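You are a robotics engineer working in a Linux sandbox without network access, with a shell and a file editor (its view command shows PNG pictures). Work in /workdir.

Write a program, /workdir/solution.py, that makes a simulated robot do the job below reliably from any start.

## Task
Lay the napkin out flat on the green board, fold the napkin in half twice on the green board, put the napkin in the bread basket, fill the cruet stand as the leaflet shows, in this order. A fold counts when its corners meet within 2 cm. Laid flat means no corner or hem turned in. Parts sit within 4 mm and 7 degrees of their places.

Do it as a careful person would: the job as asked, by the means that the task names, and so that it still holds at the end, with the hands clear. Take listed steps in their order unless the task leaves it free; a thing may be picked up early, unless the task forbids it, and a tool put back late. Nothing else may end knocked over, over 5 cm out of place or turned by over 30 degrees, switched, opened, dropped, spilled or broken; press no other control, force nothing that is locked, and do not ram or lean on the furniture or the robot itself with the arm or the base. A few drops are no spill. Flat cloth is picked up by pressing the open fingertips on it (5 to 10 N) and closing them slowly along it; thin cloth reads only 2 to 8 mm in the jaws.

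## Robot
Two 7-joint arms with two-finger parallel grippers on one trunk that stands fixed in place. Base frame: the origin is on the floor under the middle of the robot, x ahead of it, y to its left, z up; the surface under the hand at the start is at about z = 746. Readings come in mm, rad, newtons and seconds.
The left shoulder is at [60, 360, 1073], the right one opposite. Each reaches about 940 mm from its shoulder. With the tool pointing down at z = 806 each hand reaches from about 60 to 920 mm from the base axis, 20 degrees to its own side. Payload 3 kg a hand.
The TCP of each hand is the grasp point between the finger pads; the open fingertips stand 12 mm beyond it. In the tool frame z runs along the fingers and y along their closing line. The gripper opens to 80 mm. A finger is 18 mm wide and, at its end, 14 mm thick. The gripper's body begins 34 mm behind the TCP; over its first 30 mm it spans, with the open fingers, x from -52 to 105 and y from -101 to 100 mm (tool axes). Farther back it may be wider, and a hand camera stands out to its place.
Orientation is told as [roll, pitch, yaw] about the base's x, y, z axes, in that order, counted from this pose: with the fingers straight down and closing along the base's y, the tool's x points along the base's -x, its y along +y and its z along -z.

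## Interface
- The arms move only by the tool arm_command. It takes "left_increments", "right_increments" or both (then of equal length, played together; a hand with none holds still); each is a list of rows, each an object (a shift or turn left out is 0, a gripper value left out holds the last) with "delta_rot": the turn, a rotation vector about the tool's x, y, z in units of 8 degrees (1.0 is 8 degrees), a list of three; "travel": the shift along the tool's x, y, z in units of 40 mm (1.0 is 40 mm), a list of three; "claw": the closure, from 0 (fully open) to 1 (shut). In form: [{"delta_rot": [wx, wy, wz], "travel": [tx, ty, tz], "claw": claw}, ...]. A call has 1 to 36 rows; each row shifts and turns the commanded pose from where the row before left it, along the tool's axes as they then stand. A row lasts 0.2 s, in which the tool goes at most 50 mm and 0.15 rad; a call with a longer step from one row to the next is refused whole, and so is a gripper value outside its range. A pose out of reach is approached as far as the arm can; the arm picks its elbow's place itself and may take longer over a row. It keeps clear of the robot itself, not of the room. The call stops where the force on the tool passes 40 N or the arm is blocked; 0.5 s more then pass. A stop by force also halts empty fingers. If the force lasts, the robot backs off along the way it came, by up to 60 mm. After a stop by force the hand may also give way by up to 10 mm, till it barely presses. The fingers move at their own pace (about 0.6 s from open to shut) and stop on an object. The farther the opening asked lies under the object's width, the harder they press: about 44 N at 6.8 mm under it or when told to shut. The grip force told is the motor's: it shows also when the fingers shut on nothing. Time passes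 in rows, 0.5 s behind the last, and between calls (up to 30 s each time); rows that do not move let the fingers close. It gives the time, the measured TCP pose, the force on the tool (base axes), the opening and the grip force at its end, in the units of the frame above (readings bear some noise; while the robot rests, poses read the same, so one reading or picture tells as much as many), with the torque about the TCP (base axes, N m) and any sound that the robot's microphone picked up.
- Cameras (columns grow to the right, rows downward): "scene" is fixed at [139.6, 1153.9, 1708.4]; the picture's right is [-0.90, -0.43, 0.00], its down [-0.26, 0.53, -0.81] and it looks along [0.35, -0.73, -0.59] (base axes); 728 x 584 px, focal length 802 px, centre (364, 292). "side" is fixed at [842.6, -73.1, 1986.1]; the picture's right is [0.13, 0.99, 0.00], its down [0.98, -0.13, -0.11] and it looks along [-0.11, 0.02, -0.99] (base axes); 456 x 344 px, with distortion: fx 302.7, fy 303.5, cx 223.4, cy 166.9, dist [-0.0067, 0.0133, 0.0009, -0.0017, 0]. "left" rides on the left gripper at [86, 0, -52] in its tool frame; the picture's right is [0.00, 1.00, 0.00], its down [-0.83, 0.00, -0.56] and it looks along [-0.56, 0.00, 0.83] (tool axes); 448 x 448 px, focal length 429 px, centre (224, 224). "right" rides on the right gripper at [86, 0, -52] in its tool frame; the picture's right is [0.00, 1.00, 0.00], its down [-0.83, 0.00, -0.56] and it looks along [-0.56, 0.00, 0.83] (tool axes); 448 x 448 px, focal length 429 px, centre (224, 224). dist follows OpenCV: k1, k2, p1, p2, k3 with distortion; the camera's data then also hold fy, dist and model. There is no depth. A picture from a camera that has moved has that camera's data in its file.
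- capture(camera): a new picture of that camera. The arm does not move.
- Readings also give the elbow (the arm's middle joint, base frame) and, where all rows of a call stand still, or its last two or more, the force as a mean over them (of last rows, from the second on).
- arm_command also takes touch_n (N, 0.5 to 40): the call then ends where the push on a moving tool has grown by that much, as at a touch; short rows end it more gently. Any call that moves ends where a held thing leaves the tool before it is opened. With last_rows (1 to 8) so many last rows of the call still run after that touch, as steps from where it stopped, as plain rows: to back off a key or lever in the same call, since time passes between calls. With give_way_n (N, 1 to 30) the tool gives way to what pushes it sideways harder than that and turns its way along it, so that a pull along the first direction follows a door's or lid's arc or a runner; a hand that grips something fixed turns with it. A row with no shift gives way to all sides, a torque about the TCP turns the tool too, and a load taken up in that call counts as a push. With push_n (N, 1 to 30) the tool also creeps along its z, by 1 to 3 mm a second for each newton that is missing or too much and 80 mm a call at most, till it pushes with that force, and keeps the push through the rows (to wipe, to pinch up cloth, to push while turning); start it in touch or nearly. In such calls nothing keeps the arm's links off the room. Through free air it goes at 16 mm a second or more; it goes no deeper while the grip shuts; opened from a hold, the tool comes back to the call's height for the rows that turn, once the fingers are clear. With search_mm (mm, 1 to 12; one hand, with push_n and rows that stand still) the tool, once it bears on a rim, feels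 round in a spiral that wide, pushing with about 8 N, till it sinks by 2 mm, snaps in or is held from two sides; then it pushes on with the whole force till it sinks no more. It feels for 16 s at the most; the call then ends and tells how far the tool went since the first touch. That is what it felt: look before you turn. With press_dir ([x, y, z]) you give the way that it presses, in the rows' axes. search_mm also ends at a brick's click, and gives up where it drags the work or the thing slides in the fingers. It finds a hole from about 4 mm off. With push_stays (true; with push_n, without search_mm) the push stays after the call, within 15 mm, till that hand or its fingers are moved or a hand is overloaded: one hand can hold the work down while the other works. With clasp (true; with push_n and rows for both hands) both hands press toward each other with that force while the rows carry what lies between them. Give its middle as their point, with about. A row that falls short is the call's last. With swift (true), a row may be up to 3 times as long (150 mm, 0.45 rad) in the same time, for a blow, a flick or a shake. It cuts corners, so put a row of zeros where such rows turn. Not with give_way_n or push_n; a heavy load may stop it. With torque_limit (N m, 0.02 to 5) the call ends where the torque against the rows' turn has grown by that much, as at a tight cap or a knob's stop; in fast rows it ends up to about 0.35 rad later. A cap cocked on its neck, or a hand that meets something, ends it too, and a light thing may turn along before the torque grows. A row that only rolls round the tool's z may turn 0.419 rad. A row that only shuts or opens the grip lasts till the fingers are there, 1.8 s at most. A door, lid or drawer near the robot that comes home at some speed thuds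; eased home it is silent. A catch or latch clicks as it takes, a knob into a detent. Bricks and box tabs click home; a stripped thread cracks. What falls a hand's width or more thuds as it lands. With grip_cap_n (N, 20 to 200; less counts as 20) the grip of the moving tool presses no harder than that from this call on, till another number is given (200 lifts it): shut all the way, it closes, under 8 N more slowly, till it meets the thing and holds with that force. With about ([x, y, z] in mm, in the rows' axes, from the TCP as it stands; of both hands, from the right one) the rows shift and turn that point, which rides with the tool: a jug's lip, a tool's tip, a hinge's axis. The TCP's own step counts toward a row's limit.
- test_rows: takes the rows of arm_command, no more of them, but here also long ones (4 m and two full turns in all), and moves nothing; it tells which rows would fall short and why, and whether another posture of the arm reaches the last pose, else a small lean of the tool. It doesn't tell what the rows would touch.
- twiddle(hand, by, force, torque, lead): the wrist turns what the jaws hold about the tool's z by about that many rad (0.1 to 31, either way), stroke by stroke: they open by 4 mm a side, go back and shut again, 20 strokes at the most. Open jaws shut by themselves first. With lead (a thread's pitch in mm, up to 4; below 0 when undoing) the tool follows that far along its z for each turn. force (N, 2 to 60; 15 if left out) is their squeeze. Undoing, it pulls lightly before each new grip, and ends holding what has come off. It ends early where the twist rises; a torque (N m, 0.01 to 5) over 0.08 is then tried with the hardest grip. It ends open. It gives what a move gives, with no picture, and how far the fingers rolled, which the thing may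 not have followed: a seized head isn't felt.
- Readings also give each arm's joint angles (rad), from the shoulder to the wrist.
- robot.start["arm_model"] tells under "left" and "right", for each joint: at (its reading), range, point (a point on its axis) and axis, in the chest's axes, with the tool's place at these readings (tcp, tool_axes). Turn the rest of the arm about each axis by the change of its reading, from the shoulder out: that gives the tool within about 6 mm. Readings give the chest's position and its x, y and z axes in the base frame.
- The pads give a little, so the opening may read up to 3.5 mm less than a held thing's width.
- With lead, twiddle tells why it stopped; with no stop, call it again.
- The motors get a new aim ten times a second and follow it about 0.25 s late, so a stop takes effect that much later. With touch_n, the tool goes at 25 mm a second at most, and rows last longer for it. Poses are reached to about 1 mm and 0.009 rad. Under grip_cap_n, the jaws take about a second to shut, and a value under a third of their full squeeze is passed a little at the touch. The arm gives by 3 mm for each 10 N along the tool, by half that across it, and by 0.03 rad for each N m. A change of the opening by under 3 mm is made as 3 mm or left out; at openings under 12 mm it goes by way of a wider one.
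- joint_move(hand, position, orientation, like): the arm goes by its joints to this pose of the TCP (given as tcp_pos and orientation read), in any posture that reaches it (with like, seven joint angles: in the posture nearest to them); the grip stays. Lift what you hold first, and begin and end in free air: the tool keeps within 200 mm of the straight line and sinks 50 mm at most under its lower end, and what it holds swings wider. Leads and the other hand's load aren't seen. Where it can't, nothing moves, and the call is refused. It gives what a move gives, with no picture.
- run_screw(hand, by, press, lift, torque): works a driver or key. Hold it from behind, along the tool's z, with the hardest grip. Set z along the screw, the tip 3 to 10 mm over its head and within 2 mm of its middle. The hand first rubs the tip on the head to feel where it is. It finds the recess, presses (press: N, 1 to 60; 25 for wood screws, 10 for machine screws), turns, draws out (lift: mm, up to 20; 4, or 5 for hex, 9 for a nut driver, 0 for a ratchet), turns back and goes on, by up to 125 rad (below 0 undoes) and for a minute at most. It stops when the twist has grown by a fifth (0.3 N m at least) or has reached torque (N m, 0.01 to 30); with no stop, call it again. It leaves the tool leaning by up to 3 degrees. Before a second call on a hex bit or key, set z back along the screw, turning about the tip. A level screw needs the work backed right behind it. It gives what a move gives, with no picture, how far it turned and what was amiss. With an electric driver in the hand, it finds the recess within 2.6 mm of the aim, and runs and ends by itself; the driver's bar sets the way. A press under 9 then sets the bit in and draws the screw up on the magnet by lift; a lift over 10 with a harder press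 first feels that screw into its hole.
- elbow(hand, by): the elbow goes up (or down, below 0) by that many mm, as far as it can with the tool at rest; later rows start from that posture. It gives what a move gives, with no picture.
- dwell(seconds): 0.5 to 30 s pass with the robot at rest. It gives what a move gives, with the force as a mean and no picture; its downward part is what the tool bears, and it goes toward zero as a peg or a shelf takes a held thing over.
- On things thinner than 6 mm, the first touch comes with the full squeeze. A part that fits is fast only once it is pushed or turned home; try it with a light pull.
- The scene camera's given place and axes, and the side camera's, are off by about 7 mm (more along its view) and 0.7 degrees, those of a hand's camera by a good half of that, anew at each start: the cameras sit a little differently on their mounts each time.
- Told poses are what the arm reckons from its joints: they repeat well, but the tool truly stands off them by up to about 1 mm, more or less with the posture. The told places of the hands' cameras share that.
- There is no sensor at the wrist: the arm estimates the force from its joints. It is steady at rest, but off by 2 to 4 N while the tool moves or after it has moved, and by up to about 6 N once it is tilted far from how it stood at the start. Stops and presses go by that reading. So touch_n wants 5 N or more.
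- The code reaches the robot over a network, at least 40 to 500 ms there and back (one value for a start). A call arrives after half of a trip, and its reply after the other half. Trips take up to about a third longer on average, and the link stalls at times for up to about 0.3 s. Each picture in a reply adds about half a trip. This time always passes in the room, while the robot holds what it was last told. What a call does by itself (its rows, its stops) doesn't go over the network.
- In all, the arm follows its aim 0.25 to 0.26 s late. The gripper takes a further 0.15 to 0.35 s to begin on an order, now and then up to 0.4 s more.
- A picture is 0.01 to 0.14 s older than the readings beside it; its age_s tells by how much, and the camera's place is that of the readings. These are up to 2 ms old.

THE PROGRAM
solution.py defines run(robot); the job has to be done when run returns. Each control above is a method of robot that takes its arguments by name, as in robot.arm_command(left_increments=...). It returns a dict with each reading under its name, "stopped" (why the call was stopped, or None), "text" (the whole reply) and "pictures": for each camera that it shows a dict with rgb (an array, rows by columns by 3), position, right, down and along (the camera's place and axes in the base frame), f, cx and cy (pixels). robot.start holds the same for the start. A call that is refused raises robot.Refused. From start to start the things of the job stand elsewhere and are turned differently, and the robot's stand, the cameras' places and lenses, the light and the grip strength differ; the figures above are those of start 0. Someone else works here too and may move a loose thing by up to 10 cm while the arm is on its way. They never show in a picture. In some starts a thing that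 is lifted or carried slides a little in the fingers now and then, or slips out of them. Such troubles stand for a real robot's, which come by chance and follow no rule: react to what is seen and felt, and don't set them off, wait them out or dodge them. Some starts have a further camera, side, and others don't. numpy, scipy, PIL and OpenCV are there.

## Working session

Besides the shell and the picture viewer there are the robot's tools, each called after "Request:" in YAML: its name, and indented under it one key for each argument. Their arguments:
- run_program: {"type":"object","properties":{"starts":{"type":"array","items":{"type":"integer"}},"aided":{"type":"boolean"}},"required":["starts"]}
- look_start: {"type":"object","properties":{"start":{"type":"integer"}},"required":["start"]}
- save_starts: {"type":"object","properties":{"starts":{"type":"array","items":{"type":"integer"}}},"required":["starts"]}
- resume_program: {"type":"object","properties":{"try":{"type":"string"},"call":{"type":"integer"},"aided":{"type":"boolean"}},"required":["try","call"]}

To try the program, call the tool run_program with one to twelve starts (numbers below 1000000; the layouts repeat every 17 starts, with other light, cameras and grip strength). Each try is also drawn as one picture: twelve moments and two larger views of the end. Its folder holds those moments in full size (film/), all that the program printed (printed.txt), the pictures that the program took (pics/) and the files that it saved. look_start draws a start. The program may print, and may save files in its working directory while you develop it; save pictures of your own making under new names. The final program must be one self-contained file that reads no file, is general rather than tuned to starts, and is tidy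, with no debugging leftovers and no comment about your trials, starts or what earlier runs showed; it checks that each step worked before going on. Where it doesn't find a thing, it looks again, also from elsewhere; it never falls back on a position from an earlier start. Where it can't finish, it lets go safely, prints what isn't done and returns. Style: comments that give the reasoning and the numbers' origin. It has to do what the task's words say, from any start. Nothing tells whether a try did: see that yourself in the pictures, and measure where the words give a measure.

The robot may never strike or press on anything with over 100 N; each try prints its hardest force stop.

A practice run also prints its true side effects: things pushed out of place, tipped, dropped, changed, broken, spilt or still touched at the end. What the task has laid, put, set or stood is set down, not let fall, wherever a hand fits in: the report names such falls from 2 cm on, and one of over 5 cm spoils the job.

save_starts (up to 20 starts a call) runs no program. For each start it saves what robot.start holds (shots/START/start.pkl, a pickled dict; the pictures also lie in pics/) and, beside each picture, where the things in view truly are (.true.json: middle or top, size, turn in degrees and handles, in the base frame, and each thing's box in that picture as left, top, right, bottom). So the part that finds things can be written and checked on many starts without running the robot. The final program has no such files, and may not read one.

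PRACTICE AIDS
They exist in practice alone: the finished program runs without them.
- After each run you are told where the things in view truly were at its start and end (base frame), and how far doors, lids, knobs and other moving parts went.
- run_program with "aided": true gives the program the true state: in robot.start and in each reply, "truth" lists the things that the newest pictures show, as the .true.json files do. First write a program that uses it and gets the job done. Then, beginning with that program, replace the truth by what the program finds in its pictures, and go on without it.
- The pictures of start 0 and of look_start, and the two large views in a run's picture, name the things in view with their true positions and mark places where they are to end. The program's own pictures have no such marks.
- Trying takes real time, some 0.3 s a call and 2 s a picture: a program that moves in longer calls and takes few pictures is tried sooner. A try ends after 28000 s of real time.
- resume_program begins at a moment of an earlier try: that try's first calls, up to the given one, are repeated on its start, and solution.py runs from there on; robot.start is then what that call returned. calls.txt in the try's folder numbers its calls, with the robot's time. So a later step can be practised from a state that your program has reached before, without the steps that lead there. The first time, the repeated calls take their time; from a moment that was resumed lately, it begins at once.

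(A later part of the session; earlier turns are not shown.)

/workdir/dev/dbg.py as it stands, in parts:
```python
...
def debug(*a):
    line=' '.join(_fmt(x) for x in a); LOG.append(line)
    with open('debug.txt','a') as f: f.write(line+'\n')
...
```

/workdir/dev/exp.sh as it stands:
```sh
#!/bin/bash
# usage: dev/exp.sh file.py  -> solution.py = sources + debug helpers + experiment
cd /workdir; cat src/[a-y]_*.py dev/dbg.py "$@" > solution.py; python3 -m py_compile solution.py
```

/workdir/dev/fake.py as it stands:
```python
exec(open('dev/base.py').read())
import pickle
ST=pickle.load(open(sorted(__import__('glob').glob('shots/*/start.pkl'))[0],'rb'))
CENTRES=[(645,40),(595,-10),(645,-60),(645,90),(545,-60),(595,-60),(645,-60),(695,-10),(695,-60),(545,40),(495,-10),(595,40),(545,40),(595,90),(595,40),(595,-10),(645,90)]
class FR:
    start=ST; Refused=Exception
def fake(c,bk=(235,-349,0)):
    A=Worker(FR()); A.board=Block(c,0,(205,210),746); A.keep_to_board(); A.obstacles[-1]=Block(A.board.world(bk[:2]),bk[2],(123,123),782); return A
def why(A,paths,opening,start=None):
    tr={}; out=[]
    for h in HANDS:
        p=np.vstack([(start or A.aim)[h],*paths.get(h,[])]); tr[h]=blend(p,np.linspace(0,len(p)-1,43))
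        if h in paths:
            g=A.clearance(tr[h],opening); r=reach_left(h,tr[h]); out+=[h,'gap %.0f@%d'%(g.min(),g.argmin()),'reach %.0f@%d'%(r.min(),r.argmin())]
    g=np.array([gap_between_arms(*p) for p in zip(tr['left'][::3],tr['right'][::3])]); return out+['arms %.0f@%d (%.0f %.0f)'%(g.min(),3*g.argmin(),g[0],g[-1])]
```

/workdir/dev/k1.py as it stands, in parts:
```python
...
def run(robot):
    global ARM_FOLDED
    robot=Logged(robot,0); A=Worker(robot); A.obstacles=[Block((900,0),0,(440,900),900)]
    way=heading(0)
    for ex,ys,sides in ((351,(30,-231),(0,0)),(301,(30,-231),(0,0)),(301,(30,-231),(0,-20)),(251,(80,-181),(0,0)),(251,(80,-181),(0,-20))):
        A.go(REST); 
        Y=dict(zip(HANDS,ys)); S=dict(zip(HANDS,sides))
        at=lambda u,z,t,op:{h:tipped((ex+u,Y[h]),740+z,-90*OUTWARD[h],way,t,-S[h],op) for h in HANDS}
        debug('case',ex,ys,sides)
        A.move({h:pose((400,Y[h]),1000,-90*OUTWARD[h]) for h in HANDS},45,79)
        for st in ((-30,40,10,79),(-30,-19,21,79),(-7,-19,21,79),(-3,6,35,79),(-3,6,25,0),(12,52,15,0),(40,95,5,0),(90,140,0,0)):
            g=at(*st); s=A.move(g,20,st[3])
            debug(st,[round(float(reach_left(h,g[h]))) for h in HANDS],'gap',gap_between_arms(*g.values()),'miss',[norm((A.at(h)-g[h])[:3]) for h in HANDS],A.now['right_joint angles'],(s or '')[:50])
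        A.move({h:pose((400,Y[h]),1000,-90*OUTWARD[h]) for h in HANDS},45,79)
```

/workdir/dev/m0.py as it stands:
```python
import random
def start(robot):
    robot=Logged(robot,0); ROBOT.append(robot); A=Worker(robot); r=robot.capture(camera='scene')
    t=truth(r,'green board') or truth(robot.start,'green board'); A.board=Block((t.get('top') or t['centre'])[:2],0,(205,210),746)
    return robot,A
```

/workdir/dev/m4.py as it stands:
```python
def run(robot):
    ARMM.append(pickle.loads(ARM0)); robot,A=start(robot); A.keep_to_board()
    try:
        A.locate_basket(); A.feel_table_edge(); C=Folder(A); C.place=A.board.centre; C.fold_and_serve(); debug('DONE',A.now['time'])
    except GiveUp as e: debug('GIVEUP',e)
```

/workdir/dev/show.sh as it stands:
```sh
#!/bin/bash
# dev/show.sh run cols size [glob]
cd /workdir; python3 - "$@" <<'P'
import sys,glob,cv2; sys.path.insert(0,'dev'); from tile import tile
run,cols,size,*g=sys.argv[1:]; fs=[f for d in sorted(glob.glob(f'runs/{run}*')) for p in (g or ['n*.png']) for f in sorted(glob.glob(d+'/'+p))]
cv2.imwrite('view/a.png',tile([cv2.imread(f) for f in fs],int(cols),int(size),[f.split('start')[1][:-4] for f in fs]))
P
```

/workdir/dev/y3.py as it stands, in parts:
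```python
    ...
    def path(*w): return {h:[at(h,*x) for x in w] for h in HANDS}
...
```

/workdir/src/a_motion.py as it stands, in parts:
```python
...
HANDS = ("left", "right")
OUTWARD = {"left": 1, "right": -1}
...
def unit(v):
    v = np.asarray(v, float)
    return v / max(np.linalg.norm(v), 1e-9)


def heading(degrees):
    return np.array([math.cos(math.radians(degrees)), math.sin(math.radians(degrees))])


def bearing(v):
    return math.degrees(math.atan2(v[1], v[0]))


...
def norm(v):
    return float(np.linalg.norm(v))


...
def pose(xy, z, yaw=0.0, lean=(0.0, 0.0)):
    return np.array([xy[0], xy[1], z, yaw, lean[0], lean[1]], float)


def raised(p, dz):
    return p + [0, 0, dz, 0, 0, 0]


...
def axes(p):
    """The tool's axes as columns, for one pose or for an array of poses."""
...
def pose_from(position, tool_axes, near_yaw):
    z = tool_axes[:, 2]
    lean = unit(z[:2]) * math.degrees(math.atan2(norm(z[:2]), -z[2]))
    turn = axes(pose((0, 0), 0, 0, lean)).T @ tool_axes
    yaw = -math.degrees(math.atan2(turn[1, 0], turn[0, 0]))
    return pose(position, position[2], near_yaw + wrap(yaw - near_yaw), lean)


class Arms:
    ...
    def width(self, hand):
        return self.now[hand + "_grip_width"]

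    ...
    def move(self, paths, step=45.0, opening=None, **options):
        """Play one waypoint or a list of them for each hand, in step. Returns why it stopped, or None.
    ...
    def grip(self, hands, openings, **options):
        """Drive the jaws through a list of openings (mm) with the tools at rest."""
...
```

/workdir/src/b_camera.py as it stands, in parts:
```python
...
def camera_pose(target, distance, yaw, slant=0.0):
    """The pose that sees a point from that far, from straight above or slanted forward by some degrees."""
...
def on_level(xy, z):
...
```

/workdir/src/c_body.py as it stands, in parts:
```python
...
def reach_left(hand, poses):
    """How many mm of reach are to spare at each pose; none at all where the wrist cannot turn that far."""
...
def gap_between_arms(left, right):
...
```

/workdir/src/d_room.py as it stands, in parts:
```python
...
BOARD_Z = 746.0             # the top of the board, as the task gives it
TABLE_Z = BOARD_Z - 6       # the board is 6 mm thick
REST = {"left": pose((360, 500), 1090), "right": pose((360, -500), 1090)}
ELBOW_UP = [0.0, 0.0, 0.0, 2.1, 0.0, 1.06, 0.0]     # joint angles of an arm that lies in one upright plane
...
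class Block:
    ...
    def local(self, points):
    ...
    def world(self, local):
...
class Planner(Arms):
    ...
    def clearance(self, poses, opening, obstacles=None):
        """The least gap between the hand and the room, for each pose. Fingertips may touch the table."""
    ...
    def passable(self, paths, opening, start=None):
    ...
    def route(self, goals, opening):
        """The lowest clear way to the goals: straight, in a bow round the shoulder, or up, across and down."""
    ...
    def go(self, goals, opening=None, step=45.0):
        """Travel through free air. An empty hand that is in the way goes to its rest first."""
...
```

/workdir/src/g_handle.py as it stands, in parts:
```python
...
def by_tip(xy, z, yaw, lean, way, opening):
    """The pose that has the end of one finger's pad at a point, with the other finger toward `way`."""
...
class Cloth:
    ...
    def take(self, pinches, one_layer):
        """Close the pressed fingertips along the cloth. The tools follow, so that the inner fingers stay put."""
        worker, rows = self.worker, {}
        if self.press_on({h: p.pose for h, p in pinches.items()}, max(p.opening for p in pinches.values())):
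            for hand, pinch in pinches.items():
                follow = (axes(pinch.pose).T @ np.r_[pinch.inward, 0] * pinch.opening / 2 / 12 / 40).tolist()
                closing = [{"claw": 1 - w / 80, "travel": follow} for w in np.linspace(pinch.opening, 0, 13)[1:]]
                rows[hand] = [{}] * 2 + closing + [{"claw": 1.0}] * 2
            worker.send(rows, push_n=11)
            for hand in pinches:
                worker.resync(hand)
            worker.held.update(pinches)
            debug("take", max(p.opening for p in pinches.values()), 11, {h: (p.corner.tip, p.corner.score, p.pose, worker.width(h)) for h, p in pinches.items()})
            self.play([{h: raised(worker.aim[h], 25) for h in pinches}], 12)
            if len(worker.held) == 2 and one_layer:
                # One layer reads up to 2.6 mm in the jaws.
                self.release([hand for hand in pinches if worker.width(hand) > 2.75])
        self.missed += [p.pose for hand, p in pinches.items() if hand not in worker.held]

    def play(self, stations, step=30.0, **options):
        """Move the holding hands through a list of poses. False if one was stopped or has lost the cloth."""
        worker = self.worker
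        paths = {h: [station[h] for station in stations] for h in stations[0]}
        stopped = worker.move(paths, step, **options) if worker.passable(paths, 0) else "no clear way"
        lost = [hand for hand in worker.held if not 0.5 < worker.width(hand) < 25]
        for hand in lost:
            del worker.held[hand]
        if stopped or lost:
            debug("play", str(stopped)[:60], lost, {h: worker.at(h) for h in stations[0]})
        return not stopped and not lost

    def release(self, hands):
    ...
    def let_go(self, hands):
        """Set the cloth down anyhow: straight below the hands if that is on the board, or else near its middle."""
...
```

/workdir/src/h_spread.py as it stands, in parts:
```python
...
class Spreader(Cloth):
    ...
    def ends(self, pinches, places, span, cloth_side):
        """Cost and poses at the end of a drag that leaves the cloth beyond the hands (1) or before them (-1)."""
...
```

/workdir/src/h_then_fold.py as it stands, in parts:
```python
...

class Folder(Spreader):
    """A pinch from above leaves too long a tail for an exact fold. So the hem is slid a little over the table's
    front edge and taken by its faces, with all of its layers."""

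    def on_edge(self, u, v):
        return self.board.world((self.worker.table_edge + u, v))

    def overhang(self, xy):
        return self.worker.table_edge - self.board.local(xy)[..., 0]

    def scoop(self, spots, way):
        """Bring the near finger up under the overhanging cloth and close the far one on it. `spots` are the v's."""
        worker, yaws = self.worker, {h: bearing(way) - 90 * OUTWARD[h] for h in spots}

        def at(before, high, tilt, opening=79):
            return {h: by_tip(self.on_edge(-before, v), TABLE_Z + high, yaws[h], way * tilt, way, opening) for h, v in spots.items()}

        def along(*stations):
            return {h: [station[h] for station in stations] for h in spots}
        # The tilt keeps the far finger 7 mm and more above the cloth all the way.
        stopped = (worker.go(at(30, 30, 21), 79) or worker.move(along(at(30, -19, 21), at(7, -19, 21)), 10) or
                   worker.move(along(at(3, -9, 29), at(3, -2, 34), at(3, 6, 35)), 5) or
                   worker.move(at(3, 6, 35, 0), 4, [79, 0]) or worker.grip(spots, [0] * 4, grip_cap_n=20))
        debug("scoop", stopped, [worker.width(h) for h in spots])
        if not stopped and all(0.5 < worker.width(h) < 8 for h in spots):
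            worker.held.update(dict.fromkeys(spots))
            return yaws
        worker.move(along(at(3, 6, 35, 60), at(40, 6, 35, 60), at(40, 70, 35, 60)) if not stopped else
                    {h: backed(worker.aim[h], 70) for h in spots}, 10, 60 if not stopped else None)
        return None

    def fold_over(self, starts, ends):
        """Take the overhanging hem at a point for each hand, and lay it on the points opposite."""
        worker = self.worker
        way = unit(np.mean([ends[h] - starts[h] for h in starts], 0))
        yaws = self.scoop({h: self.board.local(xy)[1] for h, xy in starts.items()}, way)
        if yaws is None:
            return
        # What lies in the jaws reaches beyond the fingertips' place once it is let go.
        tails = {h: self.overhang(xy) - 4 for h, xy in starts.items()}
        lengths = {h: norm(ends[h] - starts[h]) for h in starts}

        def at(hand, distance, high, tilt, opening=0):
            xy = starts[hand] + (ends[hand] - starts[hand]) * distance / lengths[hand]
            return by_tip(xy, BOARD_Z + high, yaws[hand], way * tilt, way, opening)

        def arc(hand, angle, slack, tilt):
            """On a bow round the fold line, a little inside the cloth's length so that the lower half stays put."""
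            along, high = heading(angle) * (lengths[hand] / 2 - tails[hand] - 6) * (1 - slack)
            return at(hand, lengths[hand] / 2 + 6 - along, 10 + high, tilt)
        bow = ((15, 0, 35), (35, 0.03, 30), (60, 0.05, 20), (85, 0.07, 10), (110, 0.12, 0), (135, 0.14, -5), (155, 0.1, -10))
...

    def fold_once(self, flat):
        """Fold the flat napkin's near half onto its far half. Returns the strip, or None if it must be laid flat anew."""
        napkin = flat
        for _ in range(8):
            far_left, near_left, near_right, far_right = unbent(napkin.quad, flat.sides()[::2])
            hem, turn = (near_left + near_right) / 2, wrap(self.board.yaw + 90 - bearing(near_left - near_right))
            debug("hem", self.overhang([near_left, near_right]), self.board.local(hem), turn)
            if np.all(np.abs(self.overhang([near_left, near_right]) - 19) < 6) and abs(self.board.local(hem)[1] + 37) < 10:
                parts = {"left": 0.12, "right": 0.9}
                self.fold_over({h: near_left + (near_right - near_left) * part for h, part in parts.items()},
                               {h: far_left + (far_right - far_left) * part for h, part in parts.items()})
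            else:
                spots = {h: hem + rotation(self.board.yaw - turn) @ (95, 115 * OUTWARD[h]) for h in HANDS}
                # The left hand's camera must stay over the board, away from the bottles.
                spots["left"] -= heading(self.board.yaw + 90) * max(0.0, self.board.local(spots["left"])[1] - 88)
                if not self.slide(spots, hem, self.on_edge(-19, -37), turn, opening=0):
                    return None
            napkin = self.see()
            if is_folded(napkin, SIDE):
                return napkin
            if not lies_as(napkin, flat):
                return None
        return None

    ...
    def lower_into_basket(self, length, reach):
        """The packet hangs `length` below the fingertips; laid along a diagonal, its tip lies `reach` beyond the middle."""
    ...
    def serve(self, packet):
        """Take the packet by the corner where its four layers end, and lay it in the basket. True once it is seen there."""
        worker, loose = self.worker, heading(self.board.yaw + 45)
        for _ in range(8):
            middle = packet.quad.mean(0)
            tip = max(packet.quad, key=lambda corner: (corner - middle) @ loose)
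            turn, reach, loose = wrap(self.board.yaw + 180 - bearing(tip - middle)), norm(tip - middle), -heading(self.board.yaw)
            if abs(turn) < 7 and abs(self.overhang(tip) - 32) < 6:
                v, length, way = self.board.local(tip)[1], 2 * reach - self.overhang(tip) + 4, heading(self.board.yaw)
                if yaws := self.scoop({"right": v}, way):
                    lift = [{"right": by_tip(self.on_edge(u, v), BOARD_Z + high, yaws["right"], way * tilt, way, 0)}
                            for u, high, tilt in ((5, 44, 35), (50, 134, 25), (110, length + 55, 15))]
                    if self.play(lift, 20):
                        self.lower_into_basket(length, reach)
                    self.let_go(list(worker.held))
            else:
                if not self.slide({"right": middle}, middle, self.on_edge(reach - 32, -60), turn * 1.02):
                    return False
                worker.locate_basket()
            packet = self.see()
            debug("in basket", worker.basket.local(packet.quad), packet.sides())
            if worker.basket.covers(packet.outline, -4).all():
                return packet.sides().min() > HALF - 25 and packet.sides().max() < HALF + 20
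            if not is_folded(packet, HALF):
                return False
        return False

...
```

```bash
cd /workdir; cut -c1-220 runs/078*/debug.txt
```

```text
case 351 [30 -231] [0 0]
[-30 40 10 79] [113 -8] gap 91 miss [1.08 0.57] [0.25 0.18 -0.10 2.79 -1.62 0.01 0.21] 
[-30 -19 21 79] [114 4] gap 91 miss [1.81 0.23] [0.05 0.36 0.25 2.68 -2.50 0.30 1.19] 
[-7 -19 21 79] [127 19] gap 91 miss [0.75 0.40] [0.05 0.39 0.22 2.62 -2.48 0.27 1.13] 
[-3 6 35 79] [102 -5] gap 91 miss [1.04 0.42] [0.06 0.23 0.32 2.78 -2.57 0.51 1.33] 
[-3 6 25 0] [101 -11] gap 91 miss [1.03 0.20] [0.04 0.30 0.30 2.75 -2.54 0.38 1.27] 
[12 52 15 0] [105 -18] gap 91 miss [0.89 0.79] [0.14 0.17 0.05 2.75 -2.00 0.06 0.61] 
[40 95 5 0] [137 21] gap 91 miss [1.34 0.90] [0.21 -0.05 0.15 2.92 -0.13 0.19 -1.08] 
[90 140 0 0] [187 85] gap 91 miss [0.81 0.54] [0.23 -0.08 0.10 2.72 0.02 0.50 -1.26] 
case 301 [30 -231] [0 0]
[-30 40 10 79] [84 -49] gap 91 miss [1.51 0.73] [-0.93 -0.52 1.97 2.92 1.82 0.33 -2.28] 
[-30 -19 21 79] [89 -28] gap 91 miss [1.69 0.44] [-0.92 -0.91 2.25 2.83 2.46 0.47 -2.51] 
[-7 -19 21 79] [100 -14] gap 91 miss [0.90 0.50] [-0.98 -0.95 2.22 2.80 2.39 0.51 -2.51] 
[-3 6 35 79] [77 -38] gap 91 miss [0.83 0.46] [-0.74 -1.03 2.20 2.85 2.70 0.39 -2.56] 
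[-3 6 25 0] [78 -41] gap 91 miss [1.22 0.47] [-0.82 -0.90 2.25 2.86 2.57 0.41 -2.53] 
[12 52 15 0] [77 -57] gap 91 miss [1.26 0.86] [-0.92 -0.53 2.00 2.91 2.01 0.26 -2.42] 
[40 95 5 0] [104 -24] gap 91 miss [0.36 0.95] [-0.64 -0.45 1.43 2.96 1.13 0.42 -1.87] 
[90 140 0 0] [150 39] gap 91 miss [0.57 0.71] [-0.73 -0.54 1.28 2.81 0.86 0.70 -1.80] 
case 301 [30 -231] [0 -20]
[-30 40 10 79] [84 -60] gap 147 miss [1.05 1.60] [0.12 0.08 0.44 2.88 2.25 0.22 -3.3] 
[-30 -19 21 79] [89 -24] gap 147 miss [1.65 0.97] [1.21 0.35 -0.60 2.88 2.68 0.60 -3.6] 
[-7 -19 21 79] [100 -13] gap 147 miss [0.97 0.82] [1.25 0.40 -0.66 2.84 2.61 0.59 -3.5] 
  !! 30  [right(row 3: the arm would meet the robot's body; short by 9.0 mm] sw [1 -21]
[-3 6 35 79] [77 -21] gap 147 miss [1.16 10.6] [1.66 0.41 -0.97 2.94 2.82 0.70 -3.6] the right hand fell short by 11 mm
  !! 31  [right(row 1: the arm would meet the robot's body; short by 17.0 m] sw [2 -21]
[-3 6 25 0] [78 -32] gap 147 miss [18.8 34] [1.66 0.41 -0.97 2.94 2.82 0.70 -3.6] the left hand fell short by 19 mm
  !! 32  [right(row 1: the arm would meet the robot's body; short by 13.0 m] sw [1 -21]
[12 52 15 0] [77 -65] gap 147 miss [24.2 38] [1.66 0.41 -0.97 2.94 2.82 0.70 -3.6] the left hand fell short by 24 mm
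  !! 33  [right(row 1: the arm would meet the robot's body; short by 16.0 m] sw [1 -21]
[40 95 5 0] [104 -43] gap 147 miss [60 80] [1.66 0.41 -0.97 2.94 2.82 0.70 -3.6] the left hand fell short by 60 mm
  !! 34  [right(row 1: the arm would meet the robot's body; short by 18.0 m] sw [1 -21]
[90 140 0 0] [150 18] gap 147 miss [109 140] [1.66 0.41 -0.97 2.94 2.82 0.70 -3.6] the left hand fell short by 109 mm
  !! 35  [right(row 1: the arm would meet the robot's body; short by 41.0 m] sw [1 -21]
case 251 [80 -181] [0 0]
  !! 39  [right(row 1: the arm would meet the robot's body; short by 21.0 m] sw [14 -21]
  !! 40  [right(row 1: the arm would meet the robot's body; short by 3.0 mm] sw [-9 -21]
[-30 40 10 79] [18 -56] gap 91 miss [470 92] [1.66 0.41 -0.97 2.94 2.82 0.70 -3.6] the left hand fell short by 470 mm
  !! 41  [right(row 4: the arm would meet the robot's body; short by 4.0 mm] sw [-11 -22]
[-30 -19 21 79] [30 -34] gap 91 miss [425 83] [1.73 0.43 -0.97 2.93 2.87 0.65 -3.6] the left hand fell short by 425 mm
  !! 42  [right(row 1: the arm would meet the robot's body; short by 3.0 mm] sw [-12 -22]
[-7 -19 21 79] [40 -23] gap 91 miss [402 67] [1.73 0.43 -0.97 2.93 2.87 0.65 -3.6] the left hand fell short by 402 mm
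  !! 43  [right(row 1: the arm would meet the robot's body; short by 3.0 mm] sw [-28 -22]
[-3 6 35 79] [18 -49] gap 91 miss [363 67] [1.73 0.43 -0.97 2.93 2.87 0.65 -3.6] the left hand fell short by 363 mm
  !! 44  [right(row 1: the arm would meet the robot's body; short by 4.0 mm] sw [-52 -22]
[-3 6 25 0] [19 -47] gap 91 miss [364 89] [1.74 0.43 -0.97 2.93 2.86 0.65 -3.6] the left hand fell short by 364 mm
  !! 45  [right(row 1: the arm would meet the robot's body; short by 5.0 mm] sw [-71 -22]
[12 52 15 0] [12 -63] gap 91 miss [313 84] [1.74 0.43 -0.97 2.93 2.86 0.65 -3.6] the left hand fell short by 313 mm
  !! 46  [right(row 1: the arm would meet the robot's body; short by 7.0 mm] sw [-78 -22]
[40 95 5 0] [34 -39] gap 91 miss [268 99] [1.74 0.43 -0.97 2.93 2.86 0.65 -3.6] the left hand fell short by 268 mm
  !! 47  [right(row 1: the arm would meet the robot's body; short by 11.0 m] sw [-75 -22]
[90 140 0 0] [80 17] gap 91 miss [229 138] [1.74 0.43 -0.97 2.93 2.86 0.65 -3.6] the left hand fell short by 229 mm
  !! 48  [right(row 1: the arm would meet the robot's body; short by 36.0 m] sw [-75 -22]
case 251 [80 -181] [0 -20]
  !! 52  [right(row 1: the arm would meet the robot's body; short by 21.0 m] sw [-18 -22]
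  !! 53  [right(row 1: the arm would meet the robot's body; short by 3.0 mm] sw [-18 -22]
[-30 40 10 79] [18 -73] gap 147 miss [470 81] [1.74 0.43 -0.97 2.93 2.86 0.65 -3.6] the left hand fell short by 470 mm
  !! 54  [right(row 2: the arm would meet the robot's body; short by 3.0 mm] sw [-19 -22]
[-30 -19 21 79] [30 -24] gap 147 miss [465 79] [1.74 0.43 -0.97 2.93 2.86 0.65 -3.6] the left hand fell short by 465 mm
  !! 55  [left (row 8: the arm would meet the robot's body; short by 12.0 m] sw [-90 -28]
[-7 -19 21 79] [40 -17] gap 147 miss [319 42] [1.91 0.54 -0.98 2.92 2.83 0.66 -3.4] the left hand fell short by 319 mm
  !! 56  [left (row 1: joint 4 at its end (1 is at the shoulder); short by  right(row 1: the arm would meet the robot's body; short by 3.0 mm] sw [-90 -28]
[-3 6 35 79] [18 -29] gap 147 miss [300 46] [1.91 0.54 -0.98 2.92 2.84 0.66 -3.4] the left hand fell short by 300 mm
  !! 57  [left (row 1: joint 4 at its end (1 is at the shoulder); short by ] sw [-90 -24]
[-3 6 25 0] [19 -31] gap 147 miss [320 63] [1.84 0.48 -0.95 2.92 2.85 0.64 -3.4] the left hand fell short by 320 mm
  !! 58  [left (row 1: the arm would meet the robot's body; short by 19.0 m] sw [-90 -23]
[12 52 15 0] [12 -76] gap 147 miss [289 63] [1.85 0.47 -0.95 2.92 2.84 0.62 -3.4] the left hand fell short by 289 mm
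  !! 59  [left (row 1: the arm would meet the robot's body; short by 18.0 m right(row 1: the arm would meet the robot's body; short by 6.0 mm] sw [-91 -24]
[40 95 5 0] [34 -70] gap 147 miss [262 91] [1.85 0.47 -0.95 2.92 2.84 0.62 -3.4] the left hand fell short by 262 mm
  !! 60  [right(row 1: the arm would meet the robot's body; short by 11.0 m] sw [-88 -23]
[90 140 0 0] [80 -18] gap 147 miss [225 140] [1.85 0.47 -0.95 2.92 2.84 0.62 -3.4] the left hand fell short by 225 mm
  !! 61  [right(row 1: the arm would meet the robot's body; short by 37.0 m] sw [-82 -24]
```

```bash
cd /workdir; python3 - <<'P'
s=open('dev/k1.py').read()
s=s.replace("((351,(30,-231),(0,0)),(301,(30,-231),(0,0)),(301,(30,-231),(0,-20)),(251,(80,-181),(0,0)),(251,(80,-181),(0,-20)))","((351,(30,-231),(0,12)),(301,(30,-231),(0,20)),(251,(80,-181),(0,20)),(301,(130,-131),(8,8)),(351,(180,-81),(12,0)),(251,(80,-181),(0,0)))")
s=s.replace("        A.go(REST); \n","""        for h in HANDS:
            try: A.now=robot.joint_move(hand=h,position=REST[h][:3].tolist(),orientation=[0,0,0],like=ELBOW_UP); A.aim[h]=REST[h].copy()
            except robot.Refused as e: debug('refused',e)
""")
s=s.replace("A.now['right_joint angles']","A.now['left_joint angles'][2::2],A.now['right_joint angles']")
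open('dev/k1.py','w').write(s)
P
dev/exp.sh dev/k1.py
```

```text
(no output)
```

Request:
run_program:
  starts: [8]
  aided: true

```text
start 8: the program ran to its end; ended at 121 s after 72 calls; force stops 0; side effects: none; picture: runs/079_start8/film.png
truly, at the start (base frame, mm): napkin middle [607.0, -441.0, 756.0], its own corners [[656.0, -415.0, 741.0], [699.0, -469.0, 749.0], [631.0, -557.0, 741.0], [491.0, -367.0, 743.0]], 32% lying open; green board top [695.0, -60.0, 746.0], turned 90.0 degrees; bread basket top [930.0, -409.0, 745.0], turned -93.0 degrees; cruet stand middle [802.0, 292.0, 796.0], turned -20.0 degrees; oil cruet middle [637.0, 192.0, 810.0], turned 117.0 degrees; chilli oil bottle middle [563.0, 221.0, 789.0], turned 71.0 degrees; vinegar cruet middle [582.0, 325.0, 810.0], turned -96.0 degrees; salt shaker middle [634.0, 258.0, 773.0], turned -62.0 degrees; toothpick holder middle [822.0, 442.0, 771.0], turned -64.0 degrees; pepper shaker middle [703.0, 167.0, 773.0], turned -72.0 degrees; cruet stand leaflet middle [1032.0, 272.0, 873.0], turned -94.0 degrees
truly, at the end (base frame, mm): napkin middle [607.0, -441.0, 756.0], its own corners [[656.0, -415.0, 741.0], [699.0, -469.0, 749.0], [631.0, -557.0, 741.0], [491.0, -367.0, 743.0]], 32% lying open; green board top [695.0, -60.0, 746.0], turned 90.0 degrees; bread basket top [930.0, -409.0, 745.0], turned -93.0 degrees; cruet stand middle [802.0, 292.0, 796.0], turned -20.0 degrees; oil cruet middle [637.0, 192.0, 810.0], turned 117.0 degrees; chilli oil bottle middle [563.0, 221.0, 789.0], turned 71.0 degrees; vinegar cruet middle [582.0, 325.0, 810.0], turned -96.0 degrees; salt shaker middle [634.0, 258.0, 773.0], turned -62.0 degrees; toothpick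 holder middle [822.0, 442.0, 771.0], turned -64.0 degrees; pepper shaker middle [703.0, 167.0, 773.0], turned -72.0 degrees
```

```bash
cd /workdir; cut -c1-220 runs/079*/debug.txt
```

```text
case 351 [30 -231] [0 12]
[-30 40 10 79] [113 10] gap 57 miss [0.49 0.51] [0.22 -0.91 0.04] [-0.14 0.13 0.46 2.83 -1.29 0.33 0.02] 
[-30 -19 21 79] [114 14] gap 57 miss [0.19 1.15] [-0.01 -1.68 0.85] [-0.11 0.38 0.47 2.73 -1.99 0.53 0.76] 
[-7 -19 21 79] [127 30] gap 57 miss [0.61 0.24] [-0.02 -1.64 0.77] [-0.12 0.39 0.45 2.68 -1.97 0.51 0.69] 
[-3 6 35 79] [102 0] gap 57 miss [0.25 0.58] [0.00 -1.87 1.06] [-0.09 0.25 0.53 2.79 -2.12 0.65 0.98] 
[-3 6 25 0] [101 -3] gap 57 miss [0.71 0.34] [0.01 -1.74 0.95] [-0.09 0.31 0.50 2.78 -2.03 0.56 0.85] 
[12 52 15 0] [105 0] gap 57 miss [0.72 0.89] [0.10 -1.10 0.23] [-0.14 0.12 0.47 2.82 -1.48 0.34 0.22] 
[40 95 5 0] [137 41] gap 57 miss [0.34 0.60] [0.42 -0.39 -0.47] [-0.14 -0.04 0.54 2.83 -0.55 0.40 -0.66] 
[90 140 0 0] [187 103] gap 57 miss [0.22 0.50] [0.49 -0.16 -0.74] [-0.12 -0.06 0.50 2.65 -0.28 0.64 -0.96] 
case 301 [30 -231] [0 20]
[-30 40 10 79] [84 -10] gap 36 miss [0.83 0.66] [0.29 -1.00 0.20] [-0.08 0.06 0.58 2.91 -1.16 0.46 0.08] 
[-30 -19 21 79] [89 -4] gap 36 miss [0.49 0.45] [0.15 -1.72 0.96] [0.02 0.34 0.51 2.82 -1.76 0.65 0.74] 
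[-7 -19 21 79] [100 10] gap 36 miss [0.70 0.32] [0.13 -1.71 0.90] [0.00 0.36 0.49 2.78 -1.75 0.64 0.68] 
[-3 6 35 79] [77 -19] gap 36 miss [1.33 0.38] [0.17 -1.82 1.11] [0.08 0.22 0.56 2.87 -1.83 0.78 0.95] 
[-3 6 25 0] [78 -19] gap 36 miss [0.84 0.46] [0.18 -1.75 1.04] [0.06 0.28 0.54 2.87 -1.76 0.69 0.83] 
[12 52 15 0] [77 -19] gap 36 miss [0.32 0.31] [0.21 -1.22 0.42] [-0.03 0.04 0.55 2.92 -1.28 0.47 0.24] 
[40 95 5 0] [104 17] gap 36 miss [0.94 0.39] [0.50 -0.38 -0.40] [0.03 -0.12 0.51 2.90 -0.57 0.53 -0.50] 
[90 140 0 0] [150 74] gap 36 miss [0.88 0.56] [0.55 -0.09 -0.73] [0.06 -0.15 0.43 2.75 -0.37 0.73 -0.79] 
case 251 [80 -181] [0 20]
[-30 40 10 79] [18 -4] gap 36 miss [0.51 0.52] [0.52 -1.30 0.48] [0.04 0.06 0.73 2.92 -0.97 0.50 0.17] 
  !! 29  [right(row 3: the arm would meet the robot's body; short by 4.0 mm] sw [12 12]
[-30 -19 21 79] [30 4] gap 36 miss [0.10 4.3] [0.51 -1.91 1.12] [0.17 0.34 0.61 2.83 -1.53 0.68 0.77] 
[-7 -19 21 79] [40 14] gap 36 miss [0.79 0.55] [0.48 -1.92 1.07] [0.16 0.38 0.58 2.78 -1.58 0.70 0.75] 
[-3 6 35 79] [18 -9] gap 36 miss [0.72 1.42] [0.56 -1.91 1.22] [0.25 0.24 0.65 2.86 -1.58 0.83 0.97] 
  !! 32  [right(row 2: the arm would meet the robot's body; short by 12.0 m] sw [11 11]
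[-3 6 25 0] [19 -7] gap 36 miss [0.72 12.1] [0.55 -1.90 1.18] [0.24 0.29 0.65 2.86 -1.56 0.77 0.91] the right hand fell short by 12 mm
[12 52 15 0] [12 -12] gap 36 miss [0.81 1.05] [0.53 -1.45 0.64] [0.11 0.03 0.69 2.94 -1.05 0.51 0.29] 
[40 95 5 0] [34 16] gap 36 miss [0.30 0.51] [0.68 -0.16 -0.54] [0.19 -0.16 0.60 2.92 -0.40 0.58 -0.41] 
[90 140 0 0] [80 65] gap 36 miss [0.66 0.69] [0.56 0.13 -0.88] [0.20 -0.19 0.50 2.78 -0.26 0.77 -0.68] 
case 301 [130 -131] [8 8]
[-30 40 10 79] [28 28] gap 46 miss [0.45 0.37] [0.51 -1.11 0.17] [0.13 0.16 0.52 2.80 -1.13 0.33 0.17] 
[-30 -19 21 79] [33 32] gap 46 miss [0.15 0.79] [0.46 -1.78 0.86] [0.23 0.39 0.46 2.69 -1.79 0.51 0.87] 
[-7 -19 21 79] [46 45] gap 46 miss [0.62 0.36] [0.44 -1.77 0.80] [0.21 0.40 0.44 2.65 -1.78 0.50 0.81] 
[-3 6 35 79] [20 19] gap 46 miss [0.56 0.70] [0.50 -1.88 1.06] [0.29 0.27 0.50 2.74 -1.87 0.67 1.05] 
[-3 6 25 0] [20 19] gap 46 miss [0.43 0.71] [0.49 -1.80 0.96] [0.27 0.33 0.50 2.74 -1.80 0.56 0.95] 
[12 52 15 0] [20 19] gap 46 miss [0.47 0.81] [0.50 -1.29 0.35] [0.16 0.14 0.50 2.80 -1.30 0.35 0.36] 
[40 95 5 0] [52 51] gap 46 miss [0.18 0.49] [0.60 -0.38 -0.51] [0.09 -0.02 0.61 2.81 -0.38 0.40 -0.51] 
[90 140 0 0] [105 104] gap 46 miss [0.84 0.24] [0.55 -0.14 -0.81] [0.09 -0.06 0.55 2.65 -0.14 0.63 -0.82] 
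case 351 [180 -81] [12 0]
[-30 40 10 79] [39 76] gap 57 miss [1.67 2.19] [0.41 -1.13 0.02] [0.42 0.26 0.19 2.65 -1.07 0.16 0.08] 
[-30 -19 21 79] [39 78] gap 57 miss [1.94 0.63] [0.38 -1.78 0.71] [0.63 0.44 0.04 2.50 -1.90 0.25 0.97] 
[-7 -19 21 79] [54 92] gap 57 miss [0.52 0.97] [0.35 -1.80 0.66] [0.61 0.46 0.02 2.46 -1.87 0.23 0.90] 
[-3 6 35 79] [25 66] gap 57 miss [0.53 1.03] [0.41 -1.97 0.97] [0.67 0.33 0.08 2.56 -2.05 0.48 1.16] 
[-3 6 25 0] [23 64] gap 57 miss [0.55 1.17] [0.40 -1.84 0.82] [0.65 0.38 0.08 2.55 -1.95 0.33 1.06] 
[12 52 15 0] [29 68] gap 57 miss [0.61 1.06] [0.41 -1.29 0.19] [0.56 0.24 0.06 2.64 -1.28 0.17 0.30] 
[40 95 5 0] [68 102] gap 57 miss [0.16 0.98] [0.51 -0.54 -0.55] [0.25 0.13 0.41 2.66 -0.33 0.31 -0.60] 
[90 140 0 0] [127 155] gap 57 miss [0.82 1.07] [0.50 -0.30 -0.83] [0.17 0.10 0.46 2.49 -0.08 0.56 -0.89] 
case 251 [80 -181] [0 0]
[-30 40 10 79] [18 -56] gap 91 miss [0.34 0.90] [0.53 -1.31 0.48] [-1.27 -0.24 2.50 2.88 1.86 -0.03 -2.18] 
[-30 -19 21 79] [30 -34] gap 91 miss [0.70 0.52] [0.52 -1.91 1.11] [-0.89 -0.75 2.36 2.77 2.52 0.23 -2.48] 
[-7 -19 21 79] [40 -23] gap 91 miss [0.38 0.39] [0.49 -1.92 1.06] [-0.94 -0.77 2.33 2.75 2.45 0.26 -2.48] 
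[-3 6 35 79] [18 -49] gap 91 miss [1.02 0.82] [0.56 -1.92 1.23] [-0.60 -0.93 2.26 2.79 2.66 0.17 -2.39] 
[-3 6 25 0] [19 -47] gap 91 miss [0.45 0.79] [0.56 -1.89 1.18] [-0.67 -0.81 2.32 2.81 2.52 0.23 -2.30] 
[12 52 15 0] [12 -63] gap 91 miss [0.51 0.68] [0.53 -1.47 0.66] [-0.89 -0.36 2.20 2.88 2.03 0.04 -2.25] 
[40 95 5 0] [34 -39] gap 91 miss [0.62 0.61] [0.69 -0.16 -0.53] [-0.30 -0.46 1.35 3.0 1.11 0.42 -1.60] 
[90 140 0 0] [80 17] gap 91 miss [0.75 0.71] [0.57 0.13 -0.88] [-0.41 -0.56 1.17 2.87 0.85 0.70 -1.59] 
```

```bash
cd /workdir; python3 - <<'P'
s=open('src/h_then_fold.py').read()
old=s[s.index('    def scoop(self, spots, way):'):s.index('    def fold_once(self')]
new='''    def scoop(self, spots, way):
        """Bring the near finger up under the overhanging cloth and close the far one on it. `spots` are the v's.

        Returns each hand's hold, or None."""
        worker = self.worker
        holds = {h: Hold(h, way, self.on_edge(0, v)) for h, v in spots.items()}

        def along(*stations):
            return {h: [holds[h].at(self.on_edge(u, v), TABLE_Z + high, tilt, opening) for u, high, tilt, opening in stations]
                    for h, v in spots.items()}
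        # The tilt keeps the far finger above the cloth, and the gripper's body above the robot's own base.
        stopped = worker.go({h: path[0] for h, path in along((50, 110, 0, 79)).items()}, 79)
        if not stopped:
            stopped = (worker.move(along((-30, 35, 8, 79)), 25) or worker.move(along((-30, -19, 21, 79), (-7, -19, 21, 79)), 10) or
                       worker.move(along((-3, -9, 29, 79), (-3, -2, 34, 79), (-3, 6, 35, 79)), 5) or
                       worker.move(along((-3, 6, 22, 0)), 4, [79, 0]) or worker.grip(spots, [0] * 4, grip_cap_n=20))
            debug("scoop", stopped, [worker.width(h) for h in spots], [hold.aside for hold in holds.values()])
            if not stopped and all(0.5 < worker.width(h) < 8 for h in spots):
                worker.held.update(holds)
                return holds
            worker.move(along((-3, 10, 22, 70)), 6, [min(map(worker.width, spots)), 70])
            worker.move(along((-30, 16, 15, 70), (-30, 40, 8, 70), (50, 110, 0, 70)), 15)
        return None

    def fold_over(self, starts, ends):
        """Take the overhanging hem at a point for each hand, and lay it on the points opposite."""
        worker = self.worker
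        holds = self.scoop({h: self.board.local(xy)[1] for h, xy in starts.items()}, unit(sum(ends[h] - starts[h] for h in starts)))
        if holds is None:
            return
        # What lies in the jaws reaches beyond the fingertips' place once it is let go.
        tails = {h: self.overhang(xy) - 4 for h, xy in starts.items()}
        lengths = {h: norm(ends[h] - starts[h]) for h in starts}

        def at(hand, distance, high, tilt, opening=0):
            return holds[hand].at(starts[hand] + (ends[hand] - starts[hand]) * distance / lengths[hand], BOARD_Z + high, tilt, opening)

        def arc(hand, angle, slack, tilt):
            """On a bow round the fold line, a little inside the cloth's length so that the lower half stays put."""
            along, high = heading(angle) * (lengths[hand] / 2 - tails[hand] - 6) * (1 - slack)
            return at(hand, lengths[hand] / 2 + 6 - along, 10 + high, tilt)
        bow = ((15, 0, 15), (35, 0.03, 5), (60, 0.05, 0), (85, 0.07, 0), (110, 0.12, 0), (135, 0.14, -5), (155, 0.1, -10))
        if (self.carry([{h: arc(h, *station) for h in starts} for station in bow], 18) and
                self.carry([{h: at(h, lengths[h] - tails[h] - 1, 14, -10) for h in starts}], 8)):
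            worker.move({h: at(h, lengths[h] - tails[h] - 1, 14, -5, 50) for h in starts}, 5, [0, 50])
            worker.grip(starts, [50] * 2)
            worker.held.clear()
            worker.move({h: raised(worker.aim[h], 50) for h in starts}, 20)
        self.let_go(list(worker.held))
        self.place = np.mean([ends[h] * 0.75 + starts[h] * 0.25 for h in starts], 0)

'''
s=s.replace(old,new)
s=s.replace('''class Folder(Spreader):''','''class Hold:
    """How a hand holds a hem by its faces: closing along `way`, with its camera outward.

    Near its shoulder the hand leans about the closing line, which leaves the pads as they are and draws the wrist away."""

    def __init__(self, hand, way, xy):
        self.way, self.yaw, self.aside = way, bearing(way) - 90 * OUTWARD[hand], 0.0
        self.aside = np.clip((20 - reach_left(hand, self.at(xy, BOARD_Z, 35, 79))) / 2.2, 0, 20)

    def at(self, xy, z, tilt, opening=0):
        """The pose with the near fingertip at a point."""
        tip = Rotation.from_rotvec(np.r_[self.way[1], -self.way[0], 0] * tilt, degrees=True).as_matrix()
        p = pose_from(np.zeros(3), tip @ axes(pose((0, 0), 0, self.yaw, heading(self.yaw) * -self.aside)), self.yaw)
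        return by_tip(xy, z + self.aside / 6, p[3], p[4:], self.way, opening)


class Folder(Spreader):''')
old=s[s.index('                v, length, way = '):s.index('                        self.lower_into_basket(')]
new='''                v, length = self.board.local(tip)[1], 2 * reach - self.overhang(tip) + 4
                if holds := self.scoop({"right": v}, heading(self.board.yaw)):
                    lift = ((5, 44, 15), (50, 134, 10), (110, length + 55, 10))
                    if self.carry([{"right": holds["right"].at(self.on_edge(u, v), BOARD_Z + high, tilt)} for u, high, tilt in lift], 20):
'''
s=s.replace(old,new)
open('src/h_then_fold.py','w').write(s)
s=open('src/g_handle.py').read()
old=s[s.index('    def play(self, stations'):s.index('        lost = [hand for hand')]
new='''    def play(self, stations, step=30.0, **options):
        """Carry the cloth through a list of poses if that way is clear."""
        clear = self.worker.passable({h: [station[h] for station in stations] for h in stations[0]}, 0)
        if not clear:
            debug("play no clear way", stations)
        return clear and self.carry(stations, step, **options)

    def carry(self, stations, step, **options):
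        """Move the holding hands through a list of poses. False if one was stopped or has lost the cloth."""
        worker = self.worker
        stopped = worker.move({h: [station[h] for station in stations] for h in stations[0]}, step, **options)
'''
s=s.replace(old,new)
s=s.replace("self.play([{h: raised(worker.aim[h], 25) for h in pinches}], 12)","self.carry([{h: raised(worker.aim[h], 25) for h in pinches}], 12)")
open('src/g_handle.py','w').write(s)
P
cat > dev/f2.py <<'P'
exec(open('dev/fake.py').read())
for c in sorted(set(CENTRES)):
  A=fake(c); A.table_edge=-244; C=Folder(A); board=A.board; way=heading(0); out=[]
  for spots in ({'left':90,'right':-171},{'right':-10},{'right':-60}):
    H={h:Hold(h,way,C.on_edge(0,v)) for h,v in spots.items()}
    g={h:H[h].at(C.on_edge(50,v),850,0,79) for h,v in spots.items()}
    A.aim={'left':REST['left'].copy(),'right':camera_pose(on_level(board.world((-150,-30)),746),550,180)}
    r=A.route(g,79); A.aim['right']=REST['right'].copy(); r2=A.route(g,79)
    out+=[r is not None,r2 is not None,[round(H[h].aside) for h in H],' '.join('%.0f/%.0f'%(reach_left(h,p),A.clearance(p,79)) for h,p in g.items())+(' g%.0f'%gap_between_arms(*g.values()) if len(g)==2 else ''),'|']
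  print(c,*out)
P
python3 dev/f2.py; dev/exp.sh dev/arm0.py dev/m0.py dev/m4.py
```

```text
(495, -10) True True [0, 20] 80/37 63/144 g34 | True True [0] 123/150 | True True [0] 85/150 |
(545, -60) True True [0, 20] 149/36 72/144 g36 | True True [0] 122/150 | True True [3] 96/149 |
(545, 40) True True [5, 6] 97/49 97/149 g60 | True True [0] 193/150 | True True [0] 156/150 |
(595, -60) True True [0, 11] 186/36 99/147 g61 | True True [0] 160/150 | True True [0] 132/150 |
(595, -10) True True [0, 3] 154/36 108/149 g82 | True True [0] 192/150 | True True [0] 160/150 |
(595, 40) True True [0, 0] 127/36 126/150 g91 | True True [0] 227/150 | True True [0] 192/150 |
(595, 90) True True [3, 0] 108/43 154/150 g83 | True True [0] 225/150 | True True [0] 227/150 |
(645, -60) True True [0, 0] 224/36 131/150 g91 | True True [0] 201/150 | True True [0] 175/150 |
(645, 40) True True [0, 0] 170/36 170/150 g91 | True True [0] 226/150 | True True [0] 231/150 |
(645, 90) True True [0, 0] 149/36 195/150 g91 | True True [0] 191/150 | True True [0] 226/150 |
(695, -60) True True [0, 0] 224/36 180/150 g91 | True True [0] 243/150 | True True [0] 219/150 |
(695, -10) True True [0, 0] 238/36 195/150 g91 | True True [0] 218/150 | True True [0] 243/150 |
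```

Request:
resume_program:
  try: "070_start5"
  call: 85
  aided: true

```text
start 5: the program ran to its end; ended at 354 s after 53 calls; force stops 0; side effects: none; picture: runs/080_start5/film.png
truly, at the start (base frame, mm): napkin middle [533.0, -399.0, 755.0], its own corners [[599.0, -341.0, 741.0], [636.0, -435.0, 742.0], [475.0, -535.0, 741.0], [452.0, -281.0, 742.0]], 38% lying open; green board top [595.0, -60.0, 746.0], turned 90.0 degrees; bread basket top [843.0, -439.0, 745.0], turned -100.0 degrees; cruet stand middle [727.0, 287.0, 796.0], turned -85.0 degrees; oil cruet middle [497.0, 211.0, 810.0], turned 88.0 degrees; chilli oil bottle middle [605.0, 260.0, 789.0], turned 158.0 degrees; vinegar cruet middle [721.0, 442.0, 810.0], turned -142.0 degrees; salt shaker middle [466.0, 275.0, 773.0], turned 173.0 degrees; toothpick holder middle [398.0, 177.0, 771.0], turned -162.0 degrees; pepper shaker middle [563.0, 457.0, 773.0], turned -13.0 degrees; bread basket middle [843.0, -439.0, 760.0], turned -100.0 degrees
truly, at the end (base frame, mm): napkin middle [592.0, -81.0, 748.0], its own corners [[673.0, 80.0, 747.0], [669.0, -242.0, 751.0], [674.0, -244.0, 751.0], [664.0, 79.0, 748.0]], 51% lying open; green board top [595.0, -60.0, 746.0], turned 90.0 degrees; bread basket top [843.0, -439.0, 745.0], turned -100.0 degrees; cruet stand middle [727.0, 287.0, 796.0], turned -85.0 degrees; oil cruet middle [497.0, 211.0, 810.0], turned 88.0 degrees; chilli oil bottle middle [605.0, 260.0, 789.0], turned 158.0 degrees; vinegar cruet middle [721.0, 442.0, 810.0], turned -142.0 degrees; salt shaker middle [466.0, 275.0, 773.0], turned 173.0 degrees; toothpick holder middle [398.0, 177.0, 771.0], turned -162.0 degrees; pepper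 shaker middle [563.0, 457.0, 773.0], turned -13.0 degrees
```

```bash
cd /workdir; cut -c1-200 runs/080*/debug.txt; dev/show.sh 080 4 330
```

```text
basket [844 -443] -10.1 [124 124]
edge -244 [-1.40 2.70 -1.00] stopped in row 9 (right hand): the force on the tool changed by as much as was asked; the commanded pose now lies on the row's line, as far along as the tool got
  snap 1 0.99 [[765 93 748] [760 -225 750] [431 -229 748] [461 77 763]] 763
t 249 area 1.00 [] [[0.88 0] [0.80 1] [0.58 None] [0.50 None]] [[326 337 341 334] [[7.7 23.4 7.2 7.0] 2.18]]
smooth [454 82] 6 33
  snap 2 0.99 [[765 93 748] [760 -225 750] [431 -229 748] [448 89 764]] 764
t 267 area 1.00 [] [[0.87 0] [0.80 1] [0.74 1] [0.57 None]] [[326 337 340 334] [[8.3 11.3 7.8 6.6] 1.83]]
hem [-86 -76] [-163 -11.2] 1.59
slide [432 -71] [332 -97] 1.59 [left right]
  snap 3 0.97 [[664 77 748] [666 -240 750] [337 -255 740] [341 66 755]] 758
folded? [325 337 333 332] [7.2 9.2 9.5 7.3] 4.1 2.00
hem [15.0 16.3] [-260 -35] 0.21
scoop None [0.00 1.80] [0.00 10.3]
  snap 4 0.97 [[664 77 748] [666 -240 750] [338 -253 742] [346 66 758]] 758
folded? [325 338 333 332] [7.5 10.5 8.9 7.0] 4.1 1.99
hem [15.0 16.2] [-260 -36] 0.20
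scoop None [2.60 1.80] [0.00 10.3]
  snap 5 0.51 [[673 80 747] [669 -242 751] [674 -244 751] [664 79 748]] 759
folded? [163 339 175 333] [5.2 0.05 5.9 3.2] 1.90 1.03
GIVEUP the napkin does not lie folded in the basket
```

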